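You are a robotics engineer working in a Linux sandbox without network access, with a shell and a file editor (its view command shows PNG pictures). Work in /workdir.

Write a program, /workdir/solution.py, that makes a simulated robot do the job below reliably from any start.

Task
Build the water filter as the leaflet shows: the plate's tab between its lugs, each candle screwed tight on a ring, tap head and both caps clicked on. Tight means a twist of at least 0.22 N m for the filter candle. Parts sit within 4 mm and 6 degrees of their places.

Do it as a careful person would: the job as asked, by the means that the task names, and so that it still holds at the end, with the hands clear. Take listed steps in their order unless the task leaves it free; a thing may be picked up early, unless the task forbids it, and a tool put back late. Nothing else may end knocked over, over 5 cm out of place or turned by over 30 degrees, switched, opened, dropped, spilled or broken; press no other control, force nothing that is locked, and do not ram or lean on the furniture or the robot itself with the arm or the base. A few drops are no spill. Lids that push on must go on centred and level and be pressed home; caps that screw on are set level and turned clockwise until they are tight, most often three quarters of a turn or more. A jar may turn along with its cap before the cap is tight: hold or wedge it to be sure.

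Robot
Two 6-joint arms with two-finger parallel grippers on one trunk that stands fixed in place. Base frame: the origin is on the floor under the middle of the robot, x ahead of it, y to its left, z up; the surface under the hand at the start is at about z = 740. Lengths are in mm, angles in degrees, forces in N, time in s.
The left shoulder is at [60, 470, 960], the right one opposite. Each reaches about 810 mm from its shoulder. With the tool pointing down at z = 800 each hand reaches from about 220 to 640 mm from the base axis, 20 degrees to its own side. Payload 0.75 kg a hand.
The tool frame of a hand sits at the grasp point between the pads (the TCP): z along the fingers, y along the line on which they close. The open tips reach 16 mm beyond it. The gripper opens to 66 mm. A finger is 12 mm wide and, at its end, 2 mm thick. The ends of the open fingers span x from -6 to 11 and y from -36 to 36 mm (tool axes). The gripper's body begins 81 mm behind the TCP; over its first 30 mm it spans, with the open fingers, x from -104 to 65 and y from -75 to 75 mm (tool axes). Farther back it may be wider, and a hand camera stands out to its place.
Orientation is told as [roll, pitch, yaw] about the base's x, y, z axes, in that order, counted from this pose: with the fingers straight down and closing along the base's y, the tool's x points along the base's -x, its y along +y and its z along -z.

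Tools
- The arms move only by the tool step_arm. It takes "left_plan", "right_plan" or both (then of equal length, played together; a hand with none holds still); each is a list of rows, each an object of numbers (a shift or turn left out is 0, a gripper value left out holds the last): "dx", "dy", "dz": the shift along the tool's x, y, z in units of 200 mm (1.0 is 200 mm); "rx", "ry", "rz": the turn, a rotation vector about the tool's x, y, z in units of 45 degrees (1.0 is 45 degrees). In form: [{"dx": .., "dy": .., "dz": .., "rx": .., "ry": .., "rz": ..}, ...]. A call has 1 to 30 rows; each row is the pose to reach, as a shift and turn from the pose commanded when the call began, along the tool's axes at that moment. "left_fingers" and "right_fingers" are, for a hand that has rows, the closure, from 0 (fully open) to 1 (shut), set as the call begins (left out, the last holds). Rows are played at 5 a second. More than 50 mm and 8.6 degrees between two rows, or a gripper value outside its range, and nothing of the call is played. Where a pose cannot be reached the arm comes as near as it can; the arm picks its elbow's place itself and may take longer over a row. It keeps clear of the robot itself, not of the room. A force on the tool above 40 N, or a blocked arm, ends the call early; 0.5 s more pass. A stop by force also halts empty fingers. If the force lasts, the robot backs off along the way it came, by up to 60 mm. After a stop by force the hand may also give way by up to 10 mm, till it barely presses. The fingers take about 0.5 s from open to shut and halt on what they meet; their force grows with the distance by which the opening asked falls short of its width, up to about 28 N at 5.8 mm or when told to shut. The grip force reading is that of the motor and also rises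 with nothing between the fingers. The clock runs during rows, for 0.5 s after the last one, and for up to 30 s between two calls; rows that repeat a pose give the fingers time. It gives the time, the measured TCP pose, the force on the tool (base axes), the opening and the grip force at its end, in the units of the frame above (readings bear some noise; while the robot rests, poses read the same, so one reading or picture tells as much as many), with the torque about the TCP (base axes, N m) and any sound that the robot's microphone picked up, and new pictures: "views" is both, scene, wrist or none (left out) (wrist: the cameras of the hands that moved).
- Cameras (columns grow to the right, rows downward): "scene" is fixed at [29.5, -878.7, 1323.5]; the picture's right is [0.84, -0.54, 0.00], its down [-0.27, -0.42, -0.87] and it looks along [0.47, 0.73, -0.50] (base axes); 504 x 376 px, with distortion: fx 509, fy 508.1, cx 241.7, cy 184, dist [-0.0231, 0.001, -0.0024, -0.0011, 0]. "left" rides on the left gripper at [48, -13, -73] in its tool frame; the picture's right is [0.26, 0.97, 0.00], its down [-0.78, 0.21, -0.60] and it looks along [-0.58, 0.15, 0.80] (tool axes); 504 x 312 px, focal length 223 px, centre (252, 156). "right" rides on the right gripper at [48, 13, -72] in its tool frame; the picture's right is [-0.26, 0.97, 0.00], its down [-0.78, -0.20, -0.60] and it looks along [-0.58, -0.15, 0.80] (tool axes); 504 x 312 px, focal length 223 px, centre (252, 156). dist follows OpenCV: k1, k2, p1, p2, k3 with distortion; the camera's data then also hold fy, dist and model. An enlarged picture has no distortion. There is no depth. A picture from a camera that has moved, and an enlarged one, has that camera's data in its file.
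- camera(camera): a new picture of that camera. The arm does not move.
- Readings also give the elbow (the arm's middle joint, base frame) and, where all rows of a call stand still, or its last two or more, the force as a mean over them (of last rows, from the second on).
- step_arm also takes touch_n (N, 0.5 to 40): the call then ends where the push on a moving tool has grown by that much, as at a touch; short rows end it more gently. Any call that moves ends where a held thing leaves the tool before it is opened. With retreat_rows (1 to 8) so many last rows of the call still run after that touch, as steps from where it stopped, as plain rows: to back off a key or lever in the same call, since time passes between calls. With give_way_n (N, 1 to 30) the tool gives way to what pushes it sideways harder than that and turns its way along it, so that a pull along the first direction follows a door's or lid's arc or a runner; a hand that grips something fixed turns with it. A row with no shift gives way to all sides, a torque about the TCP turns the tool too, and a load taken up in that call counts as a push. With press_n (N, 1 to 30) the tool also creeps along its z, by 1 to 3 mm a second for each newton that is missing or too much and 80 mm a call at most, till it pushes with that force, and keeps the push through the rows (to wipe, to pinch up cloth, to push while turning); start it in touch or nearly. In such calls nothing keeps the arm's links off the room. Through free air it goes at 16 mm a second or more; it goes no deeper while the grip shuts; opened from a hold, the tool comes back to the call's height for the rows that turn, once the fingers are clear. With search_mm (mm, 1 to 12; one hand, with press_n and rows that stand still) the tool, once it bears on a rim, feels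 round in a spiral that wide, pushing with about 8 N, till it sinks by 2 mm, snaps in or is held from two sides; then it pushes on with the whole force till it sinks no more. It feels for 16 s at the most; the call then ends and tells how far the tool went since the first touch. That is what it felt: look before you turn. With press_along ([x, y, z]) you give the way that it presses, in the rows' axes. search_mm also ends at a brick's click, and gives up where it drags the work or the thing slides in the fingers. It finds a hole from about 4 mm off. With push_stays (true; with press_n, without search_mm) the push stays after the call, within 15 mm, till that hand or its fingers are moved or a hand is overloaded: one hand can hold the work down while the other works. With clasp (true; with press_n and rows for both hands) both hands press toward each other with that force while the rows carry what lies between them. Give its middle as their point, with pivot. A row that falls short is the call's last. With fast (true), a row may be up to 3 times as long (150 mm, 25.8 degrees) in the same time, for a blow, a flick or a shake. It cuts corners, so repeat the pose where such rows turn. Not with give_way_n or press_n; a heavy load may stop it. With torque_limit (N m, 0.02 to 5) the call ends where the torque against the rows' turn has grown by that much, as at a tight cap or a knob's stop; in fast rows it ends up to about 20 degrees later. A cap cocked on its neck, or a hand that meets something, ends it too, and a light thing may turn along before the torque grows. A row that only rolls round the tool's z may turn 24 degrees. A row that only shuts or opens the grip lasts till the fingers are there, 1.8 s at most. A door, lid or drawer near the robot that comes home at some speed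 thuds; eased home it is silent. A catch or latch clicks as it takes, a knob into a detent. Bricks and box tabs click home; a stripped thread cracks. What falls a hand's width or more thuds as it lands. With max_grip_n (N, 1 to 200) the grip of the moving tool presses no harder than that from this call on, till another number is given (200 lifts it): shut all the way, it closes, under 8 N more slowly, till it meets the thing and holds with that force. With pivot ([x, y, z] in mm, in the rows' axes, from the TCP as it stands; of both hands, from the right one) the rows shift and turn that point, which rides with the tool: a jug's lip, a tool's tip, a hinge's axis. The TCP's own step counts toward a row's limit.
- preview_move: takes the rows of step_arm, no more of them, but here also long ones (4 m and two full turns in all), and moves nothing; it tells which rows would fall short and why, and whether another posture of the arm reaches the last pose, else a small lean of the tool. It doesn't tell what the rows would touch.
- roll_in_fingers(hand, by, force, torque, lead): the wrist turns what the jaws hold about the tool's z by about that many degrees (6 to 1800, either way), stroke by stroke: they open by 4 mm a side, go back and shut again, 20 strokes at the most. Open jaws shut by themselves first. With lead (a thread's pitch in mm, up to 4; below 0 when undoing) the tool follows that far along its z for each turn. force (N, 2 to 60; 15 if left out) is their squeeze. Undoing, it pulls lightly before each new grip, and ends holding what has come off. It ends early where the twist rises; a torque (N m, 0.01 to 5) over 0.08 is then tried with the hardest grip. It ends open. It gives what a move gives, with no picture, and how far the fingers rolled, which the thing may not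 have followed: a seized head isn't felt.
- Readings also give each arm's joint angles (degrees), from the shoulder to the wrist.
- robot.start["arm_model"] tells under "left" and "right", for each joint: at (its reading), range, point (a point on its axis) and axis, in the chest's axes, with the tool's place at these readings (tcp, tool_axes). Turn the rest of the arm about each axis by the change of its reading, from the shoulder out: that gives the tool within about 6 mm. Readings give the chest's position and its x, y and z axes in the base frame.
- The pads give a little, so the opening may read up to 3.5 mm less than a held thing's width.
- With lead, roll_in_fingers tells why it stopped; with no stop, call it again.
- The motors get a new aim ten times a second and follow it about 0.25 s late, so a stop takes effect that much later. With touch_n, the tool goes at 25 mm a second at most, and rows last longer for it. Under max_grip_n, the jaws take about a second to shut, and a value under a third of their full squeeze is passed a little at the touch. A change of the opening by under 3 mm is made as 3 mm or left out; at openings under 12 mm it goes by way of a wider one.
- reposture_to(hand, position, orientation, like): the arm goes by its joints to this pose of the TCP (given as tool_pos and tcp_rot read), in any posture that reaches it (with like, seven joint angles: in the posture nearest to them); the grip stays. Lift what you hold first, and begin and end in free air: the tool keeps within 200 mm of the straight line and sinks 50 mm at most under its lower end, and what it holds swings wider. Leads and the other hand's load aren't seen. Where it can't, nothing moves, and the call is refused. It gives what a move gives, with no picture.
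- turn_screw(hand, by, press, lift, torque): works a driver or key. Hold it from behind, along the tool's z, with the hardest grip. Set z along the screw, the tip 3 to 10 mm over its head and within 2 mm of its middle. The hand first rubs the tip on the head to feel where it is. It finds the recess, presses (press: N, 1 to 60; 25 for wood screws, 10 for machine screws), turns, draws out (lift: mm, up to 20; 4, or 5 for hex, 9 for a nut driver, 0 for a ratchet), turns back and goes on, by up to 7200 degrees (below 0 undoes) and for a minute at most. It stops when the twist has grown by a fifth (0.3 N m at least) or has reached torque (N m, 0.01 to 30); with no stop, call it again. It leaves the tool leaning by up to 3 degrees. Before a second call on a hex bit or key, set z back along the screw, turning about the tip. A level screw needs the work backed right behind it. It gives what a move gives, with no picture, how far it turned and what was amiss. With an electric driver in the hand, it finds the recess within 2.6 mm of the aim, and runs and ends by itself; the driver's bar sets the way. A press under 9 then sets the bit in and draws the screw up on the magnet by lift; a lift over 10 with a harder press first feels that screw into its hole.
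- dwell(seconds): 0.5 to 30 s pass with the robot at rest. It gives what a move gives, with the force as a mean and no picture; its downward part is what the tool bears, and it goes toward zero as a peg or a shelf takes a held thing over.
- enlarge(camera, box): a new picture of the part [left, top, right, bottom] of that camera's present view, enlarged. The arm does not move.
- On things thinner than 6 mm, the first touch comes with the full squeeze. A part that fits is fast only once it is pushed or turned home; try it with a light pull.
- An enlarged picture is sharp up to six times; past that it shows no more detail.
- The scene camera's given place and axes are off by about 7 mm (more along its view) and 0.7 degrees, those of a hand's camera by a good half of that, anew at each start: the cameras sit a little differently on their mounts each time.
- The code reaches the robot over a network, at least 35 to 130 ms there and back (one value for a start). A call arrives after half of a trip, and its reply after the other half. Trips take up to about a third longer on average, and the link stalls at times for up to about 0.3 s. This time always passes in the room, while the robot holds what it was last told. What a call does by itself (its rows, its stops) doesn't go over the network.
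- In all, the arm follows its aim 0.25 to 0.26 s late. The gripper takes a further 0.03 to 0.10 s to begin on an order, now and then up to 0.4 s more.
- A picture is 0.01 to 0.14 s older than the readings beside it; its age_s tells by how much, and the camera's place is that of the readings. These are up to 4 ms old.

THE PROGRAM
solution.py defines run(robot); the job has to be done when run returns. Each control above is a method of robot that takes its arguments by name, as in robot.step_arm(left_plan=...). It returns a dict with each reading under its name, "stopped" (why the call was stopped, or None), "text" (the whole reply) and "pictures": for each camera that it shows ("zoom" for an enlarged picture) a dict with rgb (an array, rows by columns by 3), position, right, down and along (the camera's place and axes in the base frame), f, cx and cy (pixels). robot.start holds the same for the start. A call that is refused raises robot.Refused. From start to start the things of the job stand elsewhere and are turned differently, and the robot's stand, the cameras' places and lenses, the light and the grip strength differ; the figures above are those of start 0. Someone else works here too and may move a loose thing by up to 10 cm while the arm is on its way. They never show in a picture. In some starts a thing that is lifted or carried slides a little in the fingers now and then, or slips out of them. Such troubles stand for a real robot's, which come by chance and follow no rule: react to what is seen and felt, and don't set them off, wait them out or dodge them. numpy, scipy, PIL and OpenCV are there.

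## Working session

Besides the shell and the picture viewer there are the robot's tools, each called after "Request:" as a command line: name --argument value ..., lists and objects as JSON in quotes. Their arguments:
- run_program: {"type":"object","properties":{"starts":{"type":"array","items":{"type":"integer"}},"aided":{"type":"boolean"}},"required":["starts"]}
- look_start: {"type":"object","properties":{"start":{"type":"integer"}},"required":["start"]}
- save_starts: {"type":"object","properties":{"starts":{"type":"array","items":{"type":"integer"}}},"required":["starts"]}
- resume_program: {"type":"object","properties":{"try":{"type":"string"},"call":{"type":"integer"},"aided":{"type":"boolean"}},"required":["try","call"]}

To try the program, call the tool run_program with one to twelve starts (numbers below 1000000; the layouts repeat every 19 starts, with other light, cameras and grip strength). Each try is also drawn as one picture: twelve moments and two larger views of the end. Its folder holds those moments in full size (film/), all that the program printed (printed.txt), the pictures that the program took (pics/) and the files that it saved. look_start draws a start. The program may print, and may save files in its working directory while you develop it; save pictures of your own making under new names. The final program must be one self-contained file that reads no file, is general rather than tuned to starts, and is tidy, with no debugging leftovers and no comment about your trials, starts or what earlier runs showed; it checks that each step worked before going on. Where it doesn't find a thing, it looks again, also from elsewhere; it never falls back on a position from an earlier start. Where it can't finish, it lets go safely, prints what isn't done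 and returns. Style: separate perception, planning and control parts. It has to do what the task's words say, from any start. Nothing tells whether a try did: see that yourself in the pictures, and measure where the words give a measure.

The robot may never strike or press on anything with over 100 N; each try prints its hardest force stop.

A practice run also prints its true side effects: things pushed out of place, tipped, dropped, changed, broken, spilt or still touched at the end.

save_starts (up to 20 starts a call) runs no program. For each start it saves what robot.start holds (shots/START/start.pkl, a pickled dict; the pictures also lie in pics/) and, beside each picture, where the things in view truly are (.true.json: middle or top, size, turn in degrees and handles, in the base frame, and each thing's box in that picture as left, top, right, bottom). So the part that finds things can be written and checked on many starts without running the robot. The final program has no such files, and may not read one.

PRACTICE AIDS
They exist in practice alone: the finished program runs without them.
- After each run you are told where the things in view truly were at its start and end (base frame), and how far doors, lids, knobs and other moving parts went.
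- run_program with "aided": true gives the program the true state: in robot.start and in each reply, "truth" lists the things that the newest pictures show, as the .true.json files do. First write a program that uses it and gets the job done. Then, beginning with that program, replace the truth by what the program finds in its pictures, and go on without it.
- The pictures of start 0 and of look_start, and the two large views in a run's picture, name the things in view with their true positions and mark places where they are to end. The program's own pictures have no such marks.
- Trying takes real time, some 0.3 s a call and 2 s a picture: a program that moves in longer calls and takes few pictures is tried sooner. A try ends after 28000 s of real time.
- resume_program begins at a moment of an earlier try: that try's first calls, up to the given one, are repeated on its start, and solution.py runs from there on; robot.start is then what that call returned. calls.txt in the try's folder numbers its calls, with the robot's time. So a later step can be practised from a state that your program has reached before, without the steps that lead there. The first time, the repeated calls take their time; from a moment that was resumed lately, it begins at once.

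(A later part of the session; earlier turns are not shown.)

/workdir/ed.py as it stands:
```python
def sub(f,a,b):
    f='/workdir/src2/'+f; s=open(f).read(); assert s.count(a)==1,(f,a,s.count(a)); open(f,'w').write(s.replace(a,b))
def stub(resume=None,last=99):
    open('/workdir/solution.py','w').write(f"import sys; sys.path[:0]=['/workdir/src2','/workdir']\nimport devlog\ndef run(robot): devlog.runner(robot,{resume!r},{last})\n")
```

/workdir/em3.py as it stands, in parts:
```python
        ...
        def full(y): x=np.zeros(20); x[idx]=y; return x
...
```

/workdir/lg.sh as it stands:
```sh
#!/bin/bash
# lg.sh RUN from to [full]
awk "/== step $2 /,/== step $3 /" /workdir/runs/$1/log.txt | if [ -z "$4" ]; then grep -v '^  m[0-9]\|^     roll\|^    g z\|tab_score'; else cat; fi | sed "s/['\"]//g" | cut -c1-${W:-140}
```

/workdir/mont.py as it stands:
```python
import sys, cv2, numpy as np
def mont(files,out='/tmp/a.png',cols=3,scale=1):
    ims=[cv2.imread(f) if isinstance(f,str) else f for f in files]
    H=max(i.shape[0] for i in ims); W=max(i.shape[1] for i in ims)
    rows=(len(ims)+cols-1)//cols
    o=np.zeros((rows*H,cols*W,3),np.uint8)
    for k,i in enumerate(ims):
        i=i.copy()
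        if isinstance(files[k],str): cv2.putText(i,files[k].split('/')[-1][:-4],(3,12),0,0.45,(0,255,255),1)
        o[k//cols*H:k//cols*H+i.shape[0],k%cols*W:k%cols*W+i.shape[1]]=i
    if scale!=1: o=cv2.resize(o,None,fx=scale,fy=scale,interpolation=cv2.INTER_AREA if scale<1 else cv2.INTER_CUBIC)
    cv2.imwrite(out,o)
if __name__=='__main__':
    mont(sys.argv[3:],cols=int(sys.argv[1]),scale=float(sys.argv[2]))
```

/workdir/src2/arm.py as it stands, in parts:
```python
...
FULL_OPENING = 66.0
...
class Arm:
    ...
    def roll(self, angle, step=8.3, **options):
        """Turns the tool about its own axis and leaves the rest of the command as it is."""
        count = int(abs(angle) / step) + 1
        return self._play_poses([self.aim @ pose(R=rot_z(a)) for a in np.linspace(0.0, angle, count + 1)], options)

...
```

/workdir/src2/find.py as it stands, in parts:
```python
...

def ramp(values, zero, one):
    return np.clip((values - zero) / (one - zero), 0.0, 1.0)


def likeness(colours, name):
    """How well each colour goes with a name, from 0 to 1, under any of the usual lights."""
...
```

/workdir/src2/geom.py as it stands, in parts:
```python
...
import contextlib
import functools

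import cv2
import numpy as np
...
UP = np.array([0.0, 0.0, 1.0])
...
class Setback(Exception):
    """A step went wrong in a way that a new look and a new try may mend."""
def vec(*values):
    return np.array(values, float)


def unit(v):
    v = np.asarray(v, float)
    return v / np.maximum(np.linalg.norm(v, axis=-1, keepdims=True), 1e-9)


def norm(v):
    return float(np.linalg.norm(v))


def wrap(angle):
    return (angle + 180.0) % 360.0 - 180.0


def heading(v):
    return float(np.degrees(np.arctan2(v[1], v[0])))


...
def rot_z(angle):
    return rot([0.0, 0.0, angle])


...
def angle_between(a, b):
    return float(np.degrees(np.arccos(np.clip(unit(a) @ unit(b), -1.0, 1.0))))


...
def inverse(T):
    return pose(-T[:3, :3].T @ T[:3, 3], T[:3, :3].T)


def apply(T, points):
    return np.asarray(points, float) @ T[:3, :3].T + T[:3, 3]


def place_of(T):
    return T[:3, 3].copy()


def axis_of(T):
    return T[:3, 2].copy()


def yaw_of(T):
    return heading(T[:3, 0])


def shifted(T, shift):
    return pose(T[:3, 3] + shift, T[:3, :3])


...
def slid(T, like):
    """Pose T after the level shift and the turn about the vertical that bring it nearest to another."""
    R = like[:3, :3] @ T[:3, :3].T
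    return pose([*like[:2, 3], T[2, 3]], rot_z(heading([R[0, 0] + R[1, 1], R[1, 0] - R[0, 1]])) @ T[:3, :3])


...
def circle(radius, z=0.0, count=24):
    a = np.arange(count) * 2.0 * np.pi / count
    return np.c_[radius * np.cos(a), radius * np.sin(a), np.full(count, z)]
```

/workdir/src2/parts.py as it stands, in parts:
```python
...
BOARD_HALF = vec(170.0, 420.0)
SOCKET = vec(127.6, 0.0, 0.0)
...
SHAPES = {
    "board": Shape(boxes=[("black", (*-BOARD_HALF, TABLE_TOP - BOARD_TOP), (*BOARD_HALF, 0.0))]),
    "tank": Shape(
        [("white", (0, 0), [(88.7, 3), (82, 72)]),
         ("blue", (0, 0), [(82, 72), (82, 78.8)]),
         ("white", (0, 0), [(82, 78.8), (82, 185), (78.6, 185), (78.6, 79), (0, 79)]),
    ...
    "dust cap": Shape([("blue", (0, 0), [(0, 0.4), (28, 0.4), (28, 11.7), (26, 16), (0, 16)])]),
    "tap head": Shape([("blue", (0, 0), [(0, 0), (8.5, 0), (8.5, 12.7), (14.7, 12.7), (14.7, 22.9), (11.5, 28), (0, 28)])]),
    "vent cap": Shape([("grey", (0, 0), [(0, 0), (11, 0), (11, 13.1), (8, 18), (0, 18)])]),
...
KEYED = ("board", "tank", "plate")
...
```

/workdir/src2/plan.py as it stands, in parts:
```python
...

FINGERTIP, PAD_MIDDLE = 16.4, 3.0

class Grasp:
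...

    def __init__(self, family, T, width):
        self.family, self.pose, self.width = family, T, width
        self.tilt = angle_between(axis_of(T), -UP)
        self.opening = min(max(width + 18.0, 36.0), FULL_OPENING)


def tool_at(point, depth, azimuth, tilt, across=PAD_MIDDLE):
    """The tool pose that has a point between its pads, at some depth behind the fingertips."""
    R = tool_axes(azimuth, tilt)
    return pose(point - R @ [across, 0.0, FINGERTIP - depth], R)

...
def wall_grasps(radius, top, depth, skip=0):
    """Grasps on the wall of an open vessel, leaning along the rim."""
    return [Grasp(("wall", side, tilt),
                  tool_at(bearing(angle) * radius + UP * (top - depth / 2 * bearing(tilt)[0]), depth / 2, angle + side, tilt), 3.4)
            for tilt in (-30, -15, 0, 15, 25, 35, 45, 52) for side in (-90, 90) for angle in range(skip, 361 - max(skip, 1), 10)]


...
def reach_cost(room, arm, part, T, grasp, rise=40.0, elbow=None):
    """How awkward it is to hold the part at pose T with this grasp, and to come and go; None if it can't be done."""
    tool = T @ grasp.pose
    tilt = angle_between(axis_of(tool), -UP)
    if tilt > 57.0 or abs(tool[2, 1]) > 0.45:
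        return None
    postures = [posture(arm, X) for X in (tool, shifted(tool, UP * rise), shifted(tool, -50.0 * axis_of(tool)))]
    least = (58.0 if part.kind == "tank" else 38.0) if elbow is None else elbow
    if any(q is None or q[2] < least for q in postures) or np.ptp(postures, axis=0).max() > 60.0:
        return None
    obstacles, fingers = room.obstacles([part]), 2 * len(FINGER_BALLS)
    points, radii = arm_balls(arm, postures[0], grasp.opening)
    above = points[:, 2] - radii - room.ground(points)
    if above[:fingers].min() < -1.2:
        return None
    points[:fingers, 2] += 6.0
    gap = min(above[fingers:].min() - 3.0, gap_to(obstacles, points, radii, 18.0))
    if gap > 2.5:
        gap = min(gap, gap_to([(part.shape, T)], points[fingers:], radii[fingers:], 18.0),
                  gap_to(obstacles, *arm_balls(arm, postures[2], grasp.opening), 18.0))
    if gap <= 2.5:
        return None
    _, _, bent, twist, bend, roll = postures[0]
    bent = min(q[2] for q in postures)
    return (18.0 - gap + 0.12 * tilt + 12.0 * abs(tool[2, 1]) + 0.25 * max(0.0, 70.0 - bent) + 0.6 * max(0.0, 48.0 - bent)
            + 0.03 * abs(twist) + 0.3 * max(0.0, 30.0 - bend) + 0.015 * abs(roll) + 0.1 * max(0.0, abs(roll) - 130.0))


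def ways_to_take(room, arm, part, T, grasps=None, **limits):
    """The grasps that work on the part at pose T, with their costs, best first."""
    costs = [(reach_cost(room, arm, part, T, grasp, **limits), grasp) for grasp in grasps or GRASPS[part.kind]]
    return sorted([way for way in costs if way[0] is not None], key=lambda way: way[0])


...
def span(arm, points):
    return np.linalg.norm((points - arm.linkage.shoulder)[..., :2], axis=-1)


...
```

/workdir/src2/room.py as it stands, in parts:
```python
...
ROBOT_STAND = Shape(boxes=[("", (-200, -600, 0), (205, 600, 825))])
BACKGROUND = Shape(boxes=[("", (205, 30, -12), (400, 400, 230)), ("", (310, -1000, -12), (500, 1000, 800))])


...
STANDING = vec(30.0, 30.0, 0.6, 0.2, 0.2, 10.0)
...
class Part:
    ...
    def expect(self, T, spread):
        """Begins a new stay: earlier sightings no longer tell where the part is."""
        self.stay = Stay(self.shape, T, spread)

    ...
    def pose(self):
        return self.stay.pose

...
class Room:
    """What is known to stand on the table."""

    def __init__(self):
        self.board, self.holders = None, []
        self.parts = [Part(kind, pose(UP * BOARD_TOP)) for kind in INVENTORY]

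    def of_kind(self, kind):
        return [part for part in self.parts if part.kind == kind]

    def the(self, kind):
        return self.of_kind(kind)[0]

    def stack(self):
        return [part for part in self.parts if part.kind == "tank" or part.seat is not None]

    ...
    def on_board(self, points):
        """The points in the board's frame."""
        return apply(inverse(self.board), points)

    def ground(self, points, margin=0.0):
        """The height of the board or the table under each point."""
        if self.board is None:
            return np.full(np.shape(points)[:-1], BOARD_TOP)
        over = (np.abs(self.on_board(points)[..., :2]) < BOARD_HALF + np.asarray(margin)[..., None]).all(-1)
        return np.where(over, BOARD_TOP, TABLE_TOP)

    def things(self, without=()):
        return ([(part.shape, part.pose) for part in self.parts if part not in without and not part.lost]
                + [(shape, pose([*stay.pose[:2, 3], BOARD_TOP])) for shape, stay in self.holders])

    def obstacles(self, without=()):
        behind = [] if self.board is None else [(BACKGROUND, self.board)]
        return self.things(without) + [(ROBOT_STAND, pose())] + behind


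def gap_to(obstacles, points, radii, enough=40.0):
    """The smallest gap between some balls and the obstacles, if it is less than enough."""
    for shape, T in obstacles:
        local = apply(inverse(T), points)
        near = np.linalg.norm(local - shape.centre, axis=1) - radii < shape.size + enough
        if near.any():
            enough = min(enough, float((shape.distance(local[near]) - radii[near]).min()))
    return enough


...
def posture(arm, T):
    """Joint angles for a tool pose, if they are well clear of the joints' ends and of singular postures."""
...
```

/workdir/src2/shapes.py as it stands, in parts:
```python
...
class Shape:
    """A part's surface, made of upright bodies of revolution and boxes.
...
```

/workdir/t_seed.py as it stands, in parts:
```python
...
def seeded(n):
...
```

```bash
cd /workdir; sed -n 1255,1312p runs/037_start14/replies.txt | grep -v "^right" | cut -c1-200; sed -n 50,60p runs/037_start14/log.txt | cut -c1-150; cat runs/037_start14/printed.txt | tail -5 | cut -c1-400
```

```text
left_grasp_force: 0.1
left_joint angles: [23.5, 52.6, 0.0, 31.5, -3.4, 88.5, 54.2]
left_elbow: [312.1, 361.1, 1095.1]
left joints allow a turn about the tool's z of: [230.0, -120.0]
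chest position: [-0.0, 0.2, 960.0]
chest axes: [[1.0, 0.0, 0.0], [0.0, 1.0, 0.0], [0.0, 0.0, 1.0]]
#105 step_arm {'left_plan': 9}
time: 212.5
left_tool_pos: [614.5, 246.5, 932.3]
left_tcp_rot: [-4.4, -7.5, 25.3]
left_contact_force: [-31.6, 12.6, -6.0]
left_moment: [-0.22, -0.32, -0.03]
left_grip_width: 66.0
left_grasp_force: 0.0
left_joint angles: [22.8, 50.8, 0.0, 34.2, -2.5, 86.7, 47.7]
left_elbow: [308.9, 365.0, 1103.1]
left joints allow a turn about the tool's z of: [220.0, -120.0]
chest position: [-0.0, 0.2, 960.0]
chest axes: [[1.0, 0.0, 0.0], [0.0, 1.0, 0.0], [0.0, 0.0, 1.0]]
stops so far: 1, the hardest at 40 N
stopped in row 4 (left hand): the force on the tool passed its limit at 40 N (the readings are from after the stop); the commanded pose is now the measured one
#106 step_arm {'left_plan': 6}
time: 214.3
left_tool_pos: [609.3, 244.2, 971.2]
left_tcp_rot: [-4.9, -8.2, 25.6]
left_contact_force: [-27.5, 13.7, -8.2]
left_moment: [-0.24, -0.36, -0.05]
left_grip_width: 66.0
left_grasp_force: 0.1
left_joint angles: [23.3, 50.4, 0.0, 27.6, -2.9, 93.0, 48.1]
left_elbow: [307.1, 363.8, 1106.0]
left joints allow a turn about the tool's z of: [220.0, -120.0]
chest position: [-0.0, 0.2, 960.0]
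chest axes: [[1.0, 0.0, 0.0], [0.0, 1.0, 0.0], [0.0, 0.0, 1.0]]
  m35 lid 0.08/0.93 d [-23.8  -5.5  -0.6  -0.4   3.5   0. ] 0.1s
  m36 lid 0.11/1.00 d [ 8.5 -1.6 -2.7 -4.4 -1.   0.8] 0.1s
  m37 lid 0.08/1.00 d [ 3.4 -3.2 -1.6 -1.   0.   0. ] 0.2s
 < identify ('lid', False, 2, '[730.2 224.0 750.6 lean 8.0 yaw 60.0]', '[0.0 0.0 752.0 lean 0.0 yaw 0.0]') 1s
  m38 lid 0.10/0.91 d [15.9  6.1  0.6 -0.5 -0.8  0.3] 0.1s
  m39 lid 0.09/0.86 d [ 3.4  7.7  0.1 -3.2 -1.4  0. ] 0.1s
  m40 lid 0.13/0.98 d [ 8.9 -2.  -0.6  3.  -2.2  0.5] 0.1s
  m41 lid 0.09/0.98 d [ 2.1 -3.2  0.3 -0.5 -2.2  0.2] 0.1s
While finding the parts: the left arm stopped: stopped in row 4 (left hand): the force on the tool passed its limit at 40 N (the readings are from aft
  m42 lid 0.78/0.91 d [-2.8  1.1  9.6 -7.4 -0.   0. ] 0.1s
  m43 lid 0.78/0.98 d [ 0.  -0.3 -0.3  0.3 -0.1  0. ] 0.1s
While finding the parts: the left arm stopped: stopped in row 4 (left hand): the force on the tool passed its limit at 40 N (the readings are from after the stop); the commanded pose is now the measured one.
While finding the parts: the left arm stopped: stopped in row 3 (left hand): the force on the tool passed its limit at 40 N (the readings are from after the stop); the commanded pose is now the measured one.
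While finding the parts: the left arm stopped: stopped in row 4 (left hand): the force on the tool passed its limit at 40 N (the readings are from after the stop); the commanded pose i
```

View /workdir/runs/037_start14/film.png

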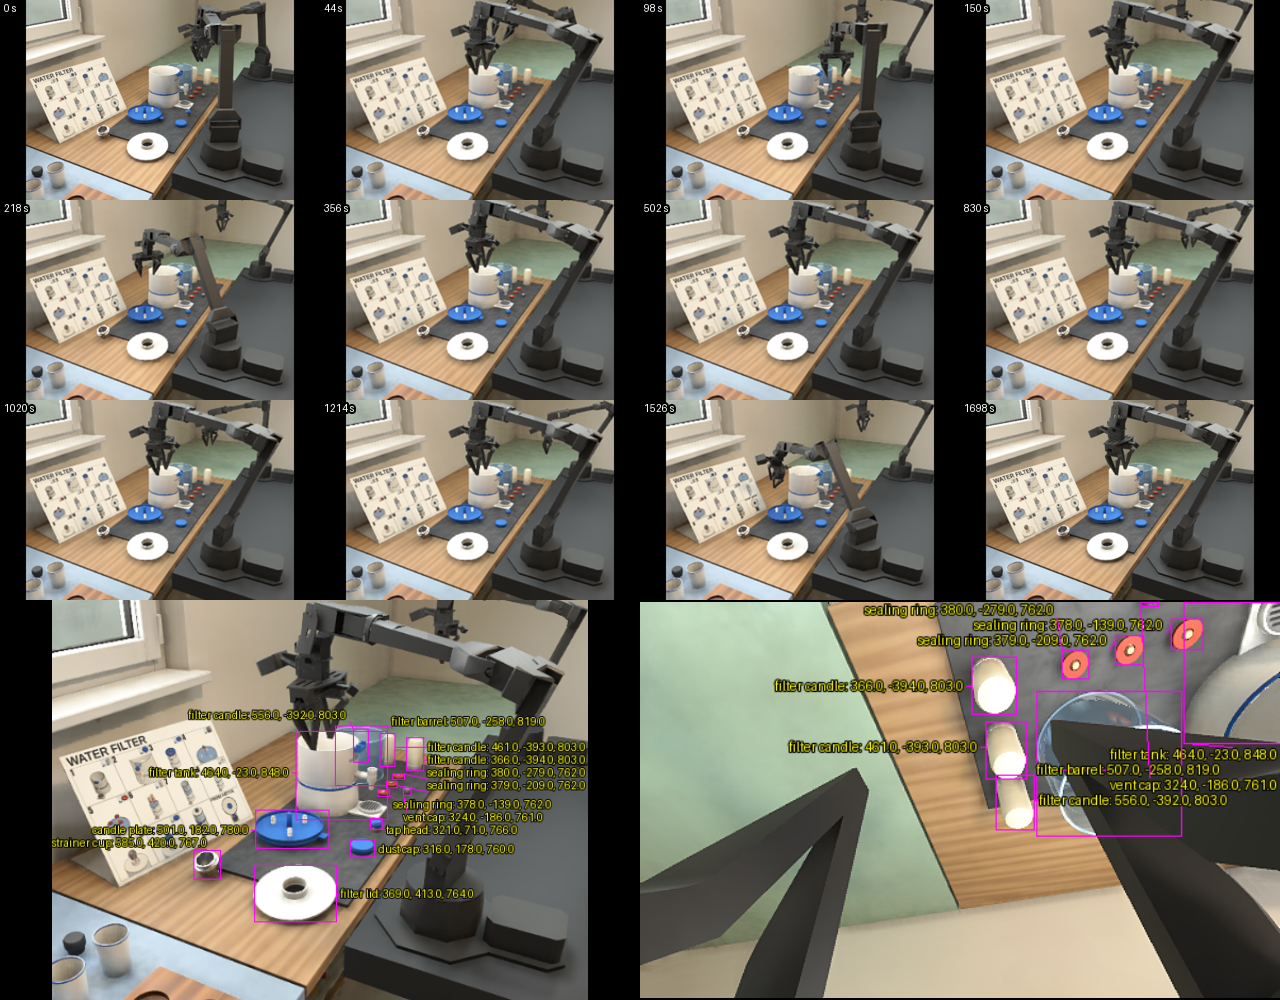

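```bash
cd /workdir; W=130 ./lg.sh 037_start6 4 5 | head -50; echo; W=130 ./lg.sh 037_start7 4 5 | head -30; W=130 ./lg.sh 037_start10 10 13 | grep -A8 -B3 While | head -30
```

```text
== step 4 fitting the tap head call 255 t 78.0
 > review (tap head, [338.3 162.3 751.6 lean 0.0 yaw -0.1])
 < next_transfer (right, 28.2, (top, 13.5, -40), True) 2s
 > take_hold (right, tap head, (top, 13.5, -40), [338.5 161.8 751.8 lean 0.0 yaw -0.0], call, 259)
 < take_hold (open, 27.4) 1s
 < lower 3.3 0s
While fitting the tap head: the right arm stopped: stopped in row 2 (right hand): the force on the tool passed its limit at 40 N (
 > put_away right
 > set_down (right, [298.5 -151.2 752.0 lean 0.0 yaw 0.0])
 < lower -0.5 0s
 > review (tap head, [299.5 -150.5 752.0 lean 0.0 yaw -179.9])
 < next_transfer (right, 9.2, (top, 13.5, -10), True) 2s
 > take_hold (right, tap head, (top, 13.5, -10), [299.4 -149.6 751.7 lean 0.0 yaw -179.9], call, 321)
 < take_hold (open, 27.3) 0s
While fitting the tap head: the filter has moved.
 > put_away right
 > set_down (right, [298.5 -151.2 752.0 lean 0.0 yaw 0.0])
 < lower -0.4 0s
 < identify (tank, True, 1, [437.9 -573.7 740.0 lean 0.0 yaw 72.0], [442.3 -577.5 739.9 lean 0.0 yaw 75.1]) 1s
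 > review (tap head, [300.2 -149.2 752.0 lean 0.0 yaw -180.0])
 < next_transfer (right, 9.0, (top, 13.5, -10), True) 2s
 > take_hold (right, tap head, (top, 13.5, -10), [299.9 -149.6 751.7 lean 0.0 yaw -179.9], call, 363)
 < take_hold (open, 27.3) 0s
 < lower 8.2 0s
 < press (True, [heard: snap]) 0s
 < sits_well (SEATED, tap head, True, True, [0.4 -0.4 0.5 lean 0.6 yaw 135.7]) 0s
== step 5 fitting the plate call 404 t 95.0

== step 4 fitting the tap head call 215 t 63.0
 > review (tap head, [442.7 117.3 751.6 lean 0.0 yaw 0.0])
While fitting the tap head: the tap head is not where it was.
 < identify (tap head, False, 1, [461.8 171.3 780.0 lean 180.0 yaw 180.0], [442.7 117.3 751.6 lean 0.0 yaw 0.0]) 1s
 < identify (tap head, False, 1, [454.2 211.6 766.7 lean 90.0 yaw 44.2], [442.7 117.3 751.6 lean 0.0 yaw 0.0]) 2s
 < identify (tap head, False, 1, [312.8 -46.2 754.7 lean 90.0 yaw 0.0], [442.7 117.3 751.6 lean 0.0 yaw 0.0]) 2s
 < identify (tap head, False, 3, [451.6 226.6 780.0 lean 180.0 yaw 180.0], [442.7 117.3 751.6 lean 0.0 yaw 0.0]) 2s
 < identify (tap head, False, 1, [461.6 171.6 780.0 lean 180.0 yaw 180.0], [442.7 117.3 751.6 lean 0.0 yaw 0.0]) 1s
 < identify (tap head, False, 1, [360.1 74.1 754.7 lean 90.0 yaw 0.0], [442.7 117.3 751.6 lean 0.0 yaw 0.0]) 2s
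While fitting the tap head: the tap head is not to be found.
 < identify (tap head, False, 2, [461.8 171.3 780.0 lean 180.0 yaw 180.0], [442.7 117.3 751.6 lean 0.0 yaw 0.0]) 2s
 < identify (tap head, False, 1, [310.3 -36.2 754.7 lean 90.0 yaw 0.0], [442.7 117.3 751.6 lean 0.0 yaw 0.0]) 1s
 < identify (tap head, False, 1, [454.2 211.6 766.7 lean 90.0 yaw 44.2], [442.7 117.3 751.6 lean 0.0 yaw 0.0]) 2s
 < identify (tap head, False, 3, [451.6 224.1 752.0 lean 0.0 yaw 0.0], [442.7 117.3 751.6 lean 0.0 yaw 0.0]) 3s
 < identify (tap head, False, 1, [461.6 171.6 780.0 lean 180.0 yaw 180.0], [442.7 117.3 751.6 lean 0.0 yaw 0.0]) 1s
 < identify (tap head, False, 1, [360.1 71.6 754.7 lean 90.0 yaw 0.0], [442.7 117.3 751.6 lean 0.0 yaw 0.0]) 1s
While fitting the tap head: the tap head is not to be found.
 < identify (tap head, False, 1, [461.8 171.3 780.0 lean 180.0 yaw 180.0], [442.7 117.3 751.6 lean 0.0 yaw 0.0]) 1s
 < identify (tap head, False, 1, [454.2 211.6 766.7 lean 90.0 yaw 44.2], [442.7 117.3 751.6 lean 0.0 yaw 0.0]) 1s
 < identify (tap head, False, 1, [312.8 18.8 754.7 lean 90.0 yaw 0.0], [442.7 117.3 751.6 lean 0.0 yaw 0.0]) 1s
 < identify (tap head, False, 3, [451.6 226.6 780.0 lean 180.0 yaw 180.0], [442.7 117.3 751.6 lean 0.0 yaw 0.0]) 2s
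 < identify (tap head, False, 2, [688.7 -402.4 754.7 lean 90.0 yaw 88.3], [442.7 117.3 751.6 lean 0.0 yaw 0.0]) 2s
 < identify (tap head, False, 1, [461.6 171.6 780.0 lean 180.0 yaw 180.0], [442.7 117.3 751.6 lean 0.0 yaw 0.0]) 1s
While fitting the tap head: the tap head is not to be found.
 < identify (tap head, False, 2, [461.8 171.3 780.0 lean 180.0 yaw 180.0], [442.7 117.3 751.6 lean 0.0 yaw 0.0]) 2s
 < identify (tap head, False, 1, [454.2 211.6 766.7 lean 90.0 yaw 44.2], [442.7 117.3 751.6 lean 0.0 yaw 0.0]) 1s
 < identify (tap head, False, 1, [312.8 16.3 754.7 lean 90.0 yaw 0.0], [442.7 117.3 751.6 lean 0.0 yaw 0.0]) 2s
 < identify (tap head, False, 3, [454.1 226.6 780.0 lean 180.0 yaw 180.0], [442.7 117.3 751.6 lean 0.0 yaw 0.0]) 3s
 < identify (tap head, False, 1, [461.6 171.6 780.0 lean 180.0 yaw 180.0], [442.7 117.3 751.6 lean 0.0 yaw 0.0]) 1s
 < identify (tap head, False, 3, [691.2 -402.4 754.7 lean 90.0 yaw 88.3], [442.7 117.3 751.6 lean 0.0 yaw 0.0]) 2s
 < sits_well (SEATED, candle, True, True, [0.1 0.2 1.5 lean 0.1 yaw 91.8]) 0s
== step 12 fitting the candle call 813 t 189.0
 > review (candle, [577.9 -350.5 776.7 lean 90.1 yaw -96.9])
While fitting the candle: the candle is not where it was.
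 < identify (candle, True, 1, [611.7 -357.6 776.7 lean 90.5 yaw -102.8], [610.0 -358.8 775.3 lean 89.2 yaw 75.6]) 1s
 > review (candle, [610.0 -358.8 775.3 lean 89.2 yaw 75.6])
 < next_transfer (right, 11.6, (body, -90), False) 3s
 > take_hold (right, candle, (body, -90), [609.1 -358.8 776.3 lean 89.3 yaw 73.8], call, 830)
 < take_hold (open, 45.2) 1s
 > set_down (right, [534.0 -375.4 776.7 lean 90.5 yaw -60.0])
 < lower -0.2 0s
 > review (candle, [534.7 -375.5 776.7 lean 90.5 yaw -148.0])
```

```bash
cd /workdir; awk '/== step 4 /,/While/' runs/037_start6/log.txt | cut -c1-140 | tail -22; grep -n "m1[0-9][0-9] tap head" runs/037_start7/log.txt | head -14 | cut -c1-120; ls runs/037_start7/*tap.jpg | head -20; ls runs/037_start7/ | grep -i "tap" | head -14
```

```text
== step 4 fitting the tap head call 255 t 78.0
 > review ('tap head', '[338.3 162.3 751.6 lean 0.0 yaw -0.1]')
  m75 tap head 0.69/1.00 d [ 0.5 -0.6 -0.4 -0.1 -0.2  0. ] 0.1s
 < next_transfer ('right', '28.2', ('top', 13.5, -40), True) 2s
 > take_hold ('right', 'tap head', ('top', 13.5, -40), '[338.5 161.8 751.8 lean 0.0 yaw -0.0]', 'call', 259)
  m76 tap head 0.65/1.00 d [-1.3  1.5  0.7  0.2  0.1  0. ] 0.5s
 < take_hold ('open', 27.4) 1s
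  m77 hand tap head 0.67/0.70 d [ 0.3  0.4  0.2  0.6  1.9 -0.9] 0.1s
  m78 hand tap head 0.53/0.71 d [ 0.3  0.2  0.2  0.3 -0.6 -0.1] 0.2s
  m79 tank 0.39/0.39 d [ 0.8  0.5  1.1 -0.1  0.1  0. ] 0.1s
  m80 hand tap head 0.57/0.71 d [-0.2 -0.2 -0.4 -0.1  0.   0. ] 0.2s
    g z 879.0 miss [ 1.5 -0.2  5.1 -0.3 -0.5 -0. ] F [ 4.5  1.6 11.6] 
 < lower 3.3 0s
    g z 878.7 miss [ 0.4  0.   0.7 -0.2 -0.1 -0.4] F [-19.3  -2.3  17.4] push 9
    g z 878.7 miss [ 0.6  0.1  1.  -0.   0.  -0. ] F [ 7.4  4.8 14.9] push 12
    g z 878.6 miss [ 1.1  0.1  0.9 -0.1 -0.2 -0.1] F [ 7.3  5.3 17.5] push 15
    g z 878.1 miss [ 1.7  0.5  0.5  0.  -0.5 -0.1] F [ 3.7  3.2 25.4] push 18
    g z 876.6 miss [ 2.5  2.1 -0.5  0.1 -0.9  0.6] F [-7.  -0.7 31.3] push 21
While fitting the tap head: the right arm stopped: stopped in row 2 (right hand): the force on the tool passed its limit at 40 N (the readin
161:  m100 tap head 0.35/0.51 d [  1.7  -4.  -10.2  -5.2  -1.5   0.8] 0.2s
162:  m101 tap head 0.35/0.68 d [ 1.8  0.8 -7.1  1.  -3.3 -0. ] 0.2s
163:  m102 tap head 0.30/0.63 d [ 1.5 -0.3 -5.7 -1.3 -2.9 -0.1] 0.2s
165:  m103 tap head 0.03/1.00 d [ -2.7 -11.   -0.8  -0.   -1.2  -0.5] 0.4s
166:  m104 tap head 0.03/1.00 d [10.  -6.4  0.3  0.  -1.6  0.2] 0.3s
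167:  m105 tap head 0.01/1.00 d [-10.3  -0.9  -0.3   0.   -0.8   0.2] 0.4s
168:  m106 tap head 0.02/1.00 d [12.5  0.7  0.7  0.1 -3.9  2.2] 0.4s
169:  m107 tap head 0.01/1.00 d [-7.  -9.6 -0.5  0.  -0.4  0.6] 0.2s
170:  m108 tap head 0.01/1.00 d [14.8  1.4  0.6 -0.  -0.4 -1.3] 0.2s
173:  m109 tap head 0.34/0.52 d [  1.7  -4.3 -10.9  -4.4  -1.2   2. ] 0.2s
174:  m110 tap head 0.35/0.70 d [ 3.6  2.8 -7.5  6.2 -2.7  0.1] 0.1s
175:  m111 tap head 0.35/0.69 d [ 2.   1.1 -7.3  0.9 -3.1  0.5] 0.2s
176:  m112 tap head 0.38/0.84 d [ 1.2 -0.9 -7.5 -3.4  4.3  0.2] 0.1s
177:  m113 tap head 0.31/0.64 d [ 1.5  0.  -5.5 -0.8 -2.9  2.4] 0.4s
runs/037_start7/m043tap.jpg
runs/037_start7/m044tap.jpg
runs/037_start7/m072tap.jpg
runs/037_start7/m073tap.jpg
runs/037_start7/m074tap.jpg
runs/037_start7/m075tap.jpg
runs/037_start7/m076tap.jpg
runs/037_start7/m077tap.jpg
runs/037_start7/m078tap.jpg
runs/037_start7/m079tap.jpg
runs/037_start7/m080tap.jpg
runs/037_start7/m081tap.jpg
runs/037_start7/m082tap.jpg
runs/037_start7/m083tap.jpg
runs/037_start7/m084tap.jpg
runs/037_start7/m085tap.jpg
runs/037_start7/m086tap.jpg
runs/037_start7/m087tap.jpg
runs/037_start7/m088tap.jpg
runs/037_start7/m089tap.jpg
m043tap.jpg
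m044tap.jpg
m072tap.jpg
m073tap.jpg
m074tap.jpg
m075tap.jpg
m076tap.jpg
m077tap.jpg
m078tap.jpg
m079tap.jpg
m080tap.jpg
m081tap.jpg
m082tap.jpg
m083tap.jpg
```

```bash
cd /workdir; python3 mont.py 4 0.8 runs/037_start7/m100tap.jpg runs/037_start7/m101tap.jpg runs/037_start7/m102tap.jpg runs/037_start7/m112tap.jpg runs/037_start6/m077tap.jpg runs/037_start6/m078tap.jpg runs/037_start6/m079tank.jpg runs/037_start6/m080tap.jpg; grep -n -A32 "^#28[4-9] \|^#29[0-3] " runs/037_start6/replies.txt | grep "#\|right_tool_pos\|right_joint\|right_contact\|stopped\|heard" | cut -d- -f2- | cut -c1-110 | tail -36
```

```text
right_contact_force: [5.2, 0.7, 4.6]
right_joint angles: [16.3, 34.6, 0.0, 80.2, -26.7, 97.4, -38.7]
4237:#286 step_arm {'right_plan': 2}
right_tool_pos: [463.0, -445.4, 896.3]
right_contact_force: [-13.0, -3.2, 0.9]
right_joint angles: [16.3, 34.8, 0.0, 80.2, -26.7, 97.4, -38.9]
4259:#287 step_arm {'right_plan': 2}
right_tool_pos: [465.0, -445.3, 897.4]
right_contact_force: [-17.5, -5.0, -1.1]
right_joint angles: [16.2, 35.0, 0.0, 79.5, -26.7, 97.8, -39.3]
4281:#288 step_arm {'right_plan': 2}
right_tool_pos: [463.5, -446.9, 894.5]
right_contact_force: [18.3, 5.8, -2.6]
right_joint angles: [16.0, 35.0, 0.0, 80.2, -26.7, 97.3, -39.4]
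4303:#289 step_arm {'right_plan': 2}
right_tool_pos: [463.2, -447.1, 894.2]
right_contact_force: [3.2, 2.1, 3.5]
right_joint angles: [16.0, 35.0, 0.0, 80.2, -26.7, 97.3, -38.9]
4325:#290 step_arm {'right_plan': 2}
right_tool_pos: [463.3, -447.3, 892.3]
right_contact_force: [4.6, 1.4, 4.8]
right_joint angles: [16.0, 35.2, 0.0, 80.3, -26.8, 97.0, -39.1]
4347:#291 step_arm {'right_plan': 2}
right_tool_pos: [464.3, -446.9, 889.3]
right_contact_force: [4.0, 1.8, 4.8]
right_joint angles: [16.0, 35.5, 0.0, 80.4, -26.7, 96.5, -38.6]
4369:#292 step_arm {'right_plan': 2}
right_tool_pos: [464.1, -447.2, 887.0]
right_contact_force: [4.4, 1.1, 5.3]
right_joint angles: [16.0, 35.7, 0.0, 80.5, -26.8, 96.3, -38.9]
4391:#293 step_arm {'right_plan': 2}
right_tool_pos: [464.2, -447.3, 883.9]
right_contact_force: [-1.4, -0.3, 3.9]
right_joint angles: [16.0, 36.1, 0.0, 80.5, -26.8, 96.1, -38.3]
#294 step_arm {'right_plan': 2}
right_tool_pos: [464.6, -447.2, 882.7]
```

View /tmp/a.png

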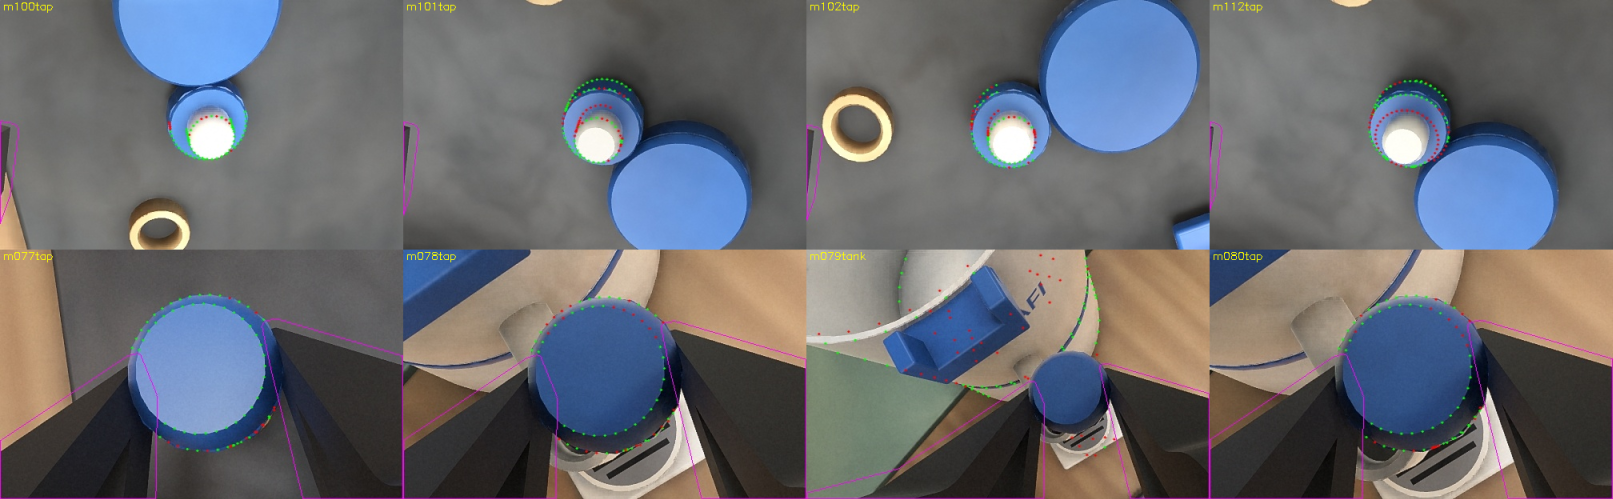

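```bash
cd /workdir; cp -r src2 src2_lift; git -C /workdir status >/dev/null 2>&1 || (git init -q . && printf 'runs\nshots\npics\n__pycache__\nstart0\nsrc2_lift\n' > .gitignore && git add -A >/dev/null 2>&1 && git -c user.name=x -c user.email=x@x commit -qm "before drag" && echo git ok)
cat > src2/haul.py <<'E'
from plan import *
from scipy.ndimage import gaussian_filter1d
from scipy.sparse import csgraph, csr_matrix

# =============================================================================
# Planning: sliding the tank, which is too heavy to carry, to where one arm can reach all over it
# =============================================================================

TANK_RADIUS, TRAY = 89.0, (vec(80.0, -39.0), vec(164.5, 39.0))
LANE_GRID = np.arange(-120.0, 131.0, 10.0), np.arange(-720.0, 201.0, 10.0), np.arange(0.0, 360.0, 7.5)
LEAST_ELBOW = 42.0


def footprint_gap(points):
    """How far points in the tank's frame are from the ground that it covers."""
    to_tray = np.linalg.norm(points - np.clip(points, *TRAY), axis=-1)
    return np.minimum(np.linalg.norm(points, axis=-1) - TANK_RADIUS, to_tray)


def site_cost(room, arm, T):
    """How awkward it would be to build on the tank at this pose; infinite unless it stands wholly on the table."""
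    middle, socket = span(arm, apply(T, [np.zeros(3), SOCKET]))
    on_table = room.on_board(apply(T, SHAPES["tank"].hull))[:, 1].max() < -BOARD_HALF[1] - 4.0
    backed = room.on_board(apply(T, SOCKET))[0] > -BOARD_HALF[0] - 20.0
    return abs(middle - 375.0) + max(abs(socket - 380.0) - 70.0, 0.0) if on_table and backed else np.inf


def is_building_site(room, arm, tank):
    return tank.lean < 1.5 and site_cost(room, arm, tank.pose) < 55.0


class Lane:
    """The cheapest way for the tank to a building site, round what is fixed and through few loose parts."""

    def __init__(self, room, builder, arms):
        self.room, self.tank = room, room.the("tank")
        x, y, yaw = np.meshgrid(*LANE_GRID, indexing="ij")
        self.states = np.stack([x, y, yaw], -1).reshape(-1, 3)
        spots = apply(room.board, self.states * [1.0, 1.0, 0.0])
        toll = 1.0 + np.maximum(np.min([span(arm, spots) for arm in arms], axis=0) - 670.0, 0.0) / 15.0
        held = [part for part in room.parts if any(norm((place_of(stay.pose) - part.centre)[:2]) < 8.0 for _, stay in room.holders)]
        self.loose = [part for part in room.parts if part is not self.tank and part not in held]
        gaps = self._gaps(room.things([self.tank, *self.loose]) + [(LEAFLET_STAND, room.board)], self.states)
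        toll += 2.0 * ramp(gaps, 32.0, 8.0) ** 2 + 30.0 * ramp(gaps, 8.0, 0.0)
        for part in self.loose:
            toll += ramp(self._gaps([(part.shape, part.pose)], self.states), 30.0, 12.0) * (0.8 + 3.0 * (part.kind in KEYED))
        self.path = self._cheapest(toll, builder, np.abs(span(builder, spots) - 375.0) < 30.0)

    def _gaps(self, things, states):
        """For each state (x, y and turn in the board's frame) how far the tank is from the nearest thing."""
        gaps = np.full(len(states), 60.0)
        for shape, T in things:
            outline = outline_of(shape, inverse(self.room.board) @ T)
            near = np.nonzero((np.abs(states[:, :2] - outline.mean(0)) < np.ptp(outline, axis=0) / 2 + 230.0).all(1))[0]
            cosine, sine = np.cos(np.radians(states[near, 2])), np.sin(np.radians(states[near, 2]))
            for point in np.vstack([outline, outline.mean(0)]):
                dx, dy = (point - states[near, :2]).T
                gaps[near] = np.minimum(gaps[near], footprint_gap(np.c_[cosine * dx + sine * dy, cosine * dy - sine * dx]))
        return gaps

    def _cheapest(self, toll, builder, in_reach):
        number = np.arange(len(toll)).reshape([len(axis) for axis in LANE_GRID])
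        here, there, costs = [], [], []
        for step in [step for step in itertools.product((-1, 0, 1), repeat=3) if step > (0, 0, 0)]:
            a, b = number.ravel(), np.roll(number, step, (0, 1, 2)).ravel()
            joined_up = np.abs(self.states[a, :2] - self.states[b, :2]).max(1) < 15.0
            here, there = here + [a[joined_up]], there + [b[joined_up]]
            costs.append(5.0 * norm(np.multiply(step, [1.0, 1.0, 1.2])) * (toll[here[-1]] + toll[there[-1]]))
        graph = csr_matrix((np.concatenate(costs), (np.concatenate(here), np.concatenate(there))), (len(toll),) * 2)
        T = inverse(self.room.board) @ self.tank.pose
        start = np.r_[T[:2, 3], yaw_of(T)]
        first = np.argmin(np.linalg.norm(self.states[:, :2] - start[:2], axis=1) + np.abs(wrap(self.states[:, 2] - start[2])))
        totals, previous = csgraph.dijkstra(graph, False, first, return_predecessors=True)
        ends = np.nonzero(in_reach & (self.states[:, 1] < -BOARD_HALF[1] - TANK_RADIUS))[0]
        totals = totals[ends] + 40.0 * toll[ends]
        best = np.inf, None
        for k in np.argsort(totals):
            if totals[k] < best[0]:
                extra = site_cost(self.room, builder, shifted(self.pose_at(self.states[ends[k]]), [0.0, 14.0, 0.0]))
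                best = min(best, (totals[k] + 4.0 * extra + 1000.0 * (extra > 30.0), ends[k]), key=lambda end: end[0])
        if best[1] is None:
            raise Setback("there is no place to build the filter")
        way = [best[1]]
        while previous[way[-1]] >= 0:
            way.append(previous[way[-1]])
        path = np.vstack([start, self.states[way[-2::-1]]])
        path[:, 2] = np.degrees(np.unwrap(np.radians(path[:, 2])))
        return np.vstack([gaussian_filter1d(path, 1.3, axis=0, mode="nearest")[1:-1], path[-1]])

    def pose_at(self, state):
        """The tank's pose in a state, at the height at which it stands now."""
        return slid(pose(UP * self.room.ground(place_of(self.tank.pose), 40.0)),
                    self.room.board @ pose([*state[:2], 0.0], rot_z(state[2])))

    def blockers(self):
        """The loose parts that are in the way."""
        return [part for part in self.loose if self._gaps([(part.shape, part.pose)], self.path).min() < 12.0]

    def ground_taken(self):
        return [(self.tank.shape, self.pose_at(state)) for state in [*self.path[:-1:4], self.path[-1]]]

    def on_step(self, T):
        """Whether the tank would hang over the board's edge at this pose."""
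        ys = self.room.on_board(apply(T, self.tank.shape.hull))[:, 1]
        return self.room.on_board(place_of(T))[1] < 45.0 - BOARD_HALF[1] and ys.max() > -BOARD_HALF[1] - 4.0

    def _stretch(self, arm, grasp, poses):
        """The cost of each step for as long as the arm can go along with this grasp."""
        before, q, costs = self.tank.pose, posture(arm, self.tank.pose @ grasp.pose), []
        for T in poses:
            last, q = q, posture(arm, T @ grasp.pose)
            if q is None or q[2] < LEAST_ELBOW or np.abs(q - last).max() > 20.0:
                break
            pull, lever = unit(place_of(T) - place_of(before)), unit((T[:3, :3] @ place_of(grasp.pose)) * [1.0, 1.0, 0.0])
            costs.append(5.0 * (1.0 - pull @ lever) + 8.0 * norm(np.cross(pull, lever)) + 0.3 * max(0.0, 60.0 - q[2]))
            before = T
        return costs

    def next_drag(self, arms):
        """The arm, the grasp and the tank's poses for the best first stretch of the lane."""
        room, tank, best = self.room, self.tank, (np.inf, None)
        poses = [self.pose_at(state) for state in self.path]
        for arm in arms:
            for cost, grasp in ways_to_take(room, arm, tank, tank.pose, rise=0.0, elbow=LEAST_ELBOW):
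                steps = self._stretch(arm, grasp, poses)
                options = [(0.5 * cost + np.mean(steps[:n]) + 200.0 / n * (n < len(poses)) + 30.0 * self.on_step(poses[n - 1]), n)
                           for n in range(min(3, len(poses)), len(steps) + 1)]
                for total, n in sorted(options):
                    if total < best[0] and reach_cost(room, arm, tank, poses[n - 1], grasp, 0.0, LEAST_ELBOW - 6.0) is not None:
                        best = total, (arm, grasp, poses[:n])
        if best[1] is None:
            raise Setback("no arm can slide the tank from where it is")
        return best[1]
E
python3 - <<'E'
from ed import *
sub('geom.py','import functools\n','import functools\nimport itertools\n')
sub('find.py','''def ramp(values, zero, one):
    return np.clip((values - zero) / (one - zero), 0.0, 1.0)


''','')
sub('geom.py','def heading(v):','''def ramp(values, zero, one):
    return np.clip((values - zero) / (one - zero), 0.0, 1.0)


def heading(v):''')
sub('parts.py','''"tap head": Shape([("blue", (0, 0), [(0, 0), (8.5, 0), (8.5, 12.7), (14.7, 12.7), (14.7, 22.9), (11.5, 28), (0, 28)])]),''',
'''"tap head": Shape([("white", (0, 0), [(0, 0), (7.2, 0), (8.5, 2), (8.5, 12.7)]),
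                       ("blue", (0, 0), [(8.5, 12.7), (14.7, 12.7), (14.7, 22.9), (11.5, 28), (0, 28)])]),''')
sub('room.py','''BACKGROUND = Shape(boxes=[("", (205, 30, -12), (400, 400, 230)), ("", (310, -1000, -12), (500, 1000, 800))])
''','''LEAFLET_STAND = Shape(boxes=[("", (205, 30, -12), (400, 400, 230))])
WALL = Shape(boxes=[("", (310, -1000, -12), (500, 1000, 800))])
''')
sub('room.py','[(BACKGROUND, self.board)]','[(LEAFLET_STAND, self.board), (WALL, self.board)]')
sub('room.py','''    """What is known to stand on the table."""

''','''    """What is known to stand on the table."""

    reserved = ()  # shapes and poses that nothing may be set down on

''')
sub('room.py','def gap_to(obstacles','''def outline_of(shape, T, spacing=12.0):
    """Points round the ground that a shape covers."""
    corners = cv2.convexHull(apply(T, shape.hull)[:, :2].astype(np.float32))[:, 0]
    corners = np.vstack([corners, corners[0]])
    lengths = np.r_[0.0, np.cumsum(np.linalg.norm(np.diff(corners, axis=0), axis=1))]
    steps = np.linspace(0.0, lengths[-1], int(lengths[-1] / spacing) + 8, endpoint=False)
    return np.c_[np.interp(steps, lengths, corners[:, 0]), np.interp(steps, lengths, corners[:, 1])]


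def gap_to(obstacles''')
sub('plan.py','''    def __init__(self, family, T, width):
        self.family, self.pose, self.width = family, T, width
        self.tilt = angle_between(axis_of(T), -UP)
        self.opening = min(max(width + 18.0, 36.0), FULL_OPENING)
''','''    def __init__(self, family, T, width):
        self.family, self.pose, self.width = family, T, width
        self.tilt = angle_between(axis_of(T), -UP)
        self.opening = min(max(width + 18.0, 36.0), FULL_OPENING)
        self.on_wall = width == WALL_THICKNESS

    def drawn_back(self, tool, distance=50.0):
        """The tool pose from which the fingers come: straight above a wall, or else back along the fingers."""
        return shifted(tool, UP * (distance + 10.0) if self.on_wall else -axis_of(tool) * distance)
''')
sub('plan.py','FINGERTIP, PAD_MIDDLE = 16.4, 3.0','FINGERTIP, PAD_MIDDLE, WALL_THICKNESS = 16.4, 3.0, 3.4')
sub('plan.py','depth / 2, angle + side, tilt), 3.4)','depth / 2, angle + side, tilt),\n                  WALL_THICKNESS)')
sub('plan.py','shifted(tool, -50.0 * axis_of(tool)))]','grasp.drawn_back(tool))]')
sub('plan.py','''    if any(q is None or q[2] < least for q in postures) or''','''    if any(q is None or q[2] < least - 6.0 for q in postures) or postures[0][2] < least or''')
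sub('plan.py','least = (58.0 if part.kind == "tank" else 38.0) if elbow is None else elbow','least = 42.0 if elbow is None else elbow')
E
cat > t_lane.py <<'E'
from t_seed import *
ims=[]
for n in map(int,sys.argv[1:]):
    job=seeded(n); room=job.room; tank=room.the('tank'); s=f'{n}'
    im=np.full((300,620,3),255,np.uint8); P=lambda p:np.c_[(420-p[:,1])/2,(300-p[:,0])/2].astype(np.int32)
    cv2.polylines(im,[P(np.array([[170,420],[170,-420],[-170,-420],[-170,420]]))],True,(0,0,0))
    for sh,T in room.things([tank]): cv2.polylines(im,[P(outline_of(sh,inverse(room.board)@T))],True,(0,0,255))
    for k in range(6):
        t=time.time()
        try:
            lane=Lane(room,job.right,job.arms); t1=time.time()-t
            if k==0: s+=f' block {[p.kind[:3] for p in lane.blockers()]} gap {lane._gaps(room.things([tank,*lane.loose]),lane.path).min():.0f}'
            for p in lane.blockers(): p.expect(shifted(p.pose,[0,-2000,0]),STANDING)
            arm,g,poses=lane.next_drag(job.arms)
        except Setback as e: s+=f' NONE {e}'; break
        s+=f' | {arm.side[0]} {g.family[2]} n{len(poses)} el{min(posture(arm,T@g.pose)[2] for T in poses+[tank.pose]):.0f} {t1:.0f}+{time.time()-t-t1:.0f}s'
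        for T in poses[::-1][::4]+[tank.pose]:
            X=inverse(room.board)@T; c=[(200,100,0),(0,150,0),(150,0,150)][k%3]
            cv2.polylines(im,[P(apply(X,circle(89,0,30)))],True,c); cv2.polylines(im,[P(apply(X,[[80,39,0],[164,39,0],[164,-39,0],[80,-39,0]]))],False,c)
            cv2.circle(im,tuple(P(apply(X,[place_of(g.pose)]))[0].tolist()),3,c,-1)
        tank.expect(shifted(poses[-1],UP*(room.ground(place_of(poses[-1]))-poses[-1][2,3])),STANDING)
        if is_building_site(room,job.right,tank): s+=f' OK {span(job.right,apply(tank.pose,[np.zeros(3),SOCKET]))}'; break
    print(s,flush=True); cv2.putText(im,str(n),(5,20),0,.6,(0,0,0)); ims.append(im)
ims+=[ims[0]*0]*(-len(ims)%3); cv2.imwrite('/tmp/a.png',np.vstack([np.hstack(ims[k:k+3]) for k in range(0,len(ims),3)]))
E
python3 t_lane.py 0 2 6 10 13 15
```

```text
0 block ['bar', 'can', 'can'] gap 41 | r 15 n67 el61 3+1s OK [380.1 454.9]
2 block ['bar', 'can', 'can', 'can'] gap 18 | l 45 n6 el52 6+0s | l 52 n7 el45 3+0s | r 52 n26 el55 2+0s | r -30 n24 el75 2+2s OK [387.5 357.6]
6 block ['bar', 'can', 'can'] gap 27 | r -30 n53 el57 2+1s OK [372.2 445.3]
10 block ['bar', 'can', 'can'] gap 19 | l 45 n5 el48 6+0s | l 52 n4 el44 4+0s | r 52 n55 el47 2+0s OK [386.2 437.1]
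13 block ['bar', 'can', 'can'] gap 24 | r 15 n61 el62 4+1s OK [378.9 325.6]
15 block ['bar', 'can', 'can'] gap 20 | l 45 n15 el42 2+0s | r -30 n45 el59 3+1s OK [374.2 437. ]bash: git: command not found
```

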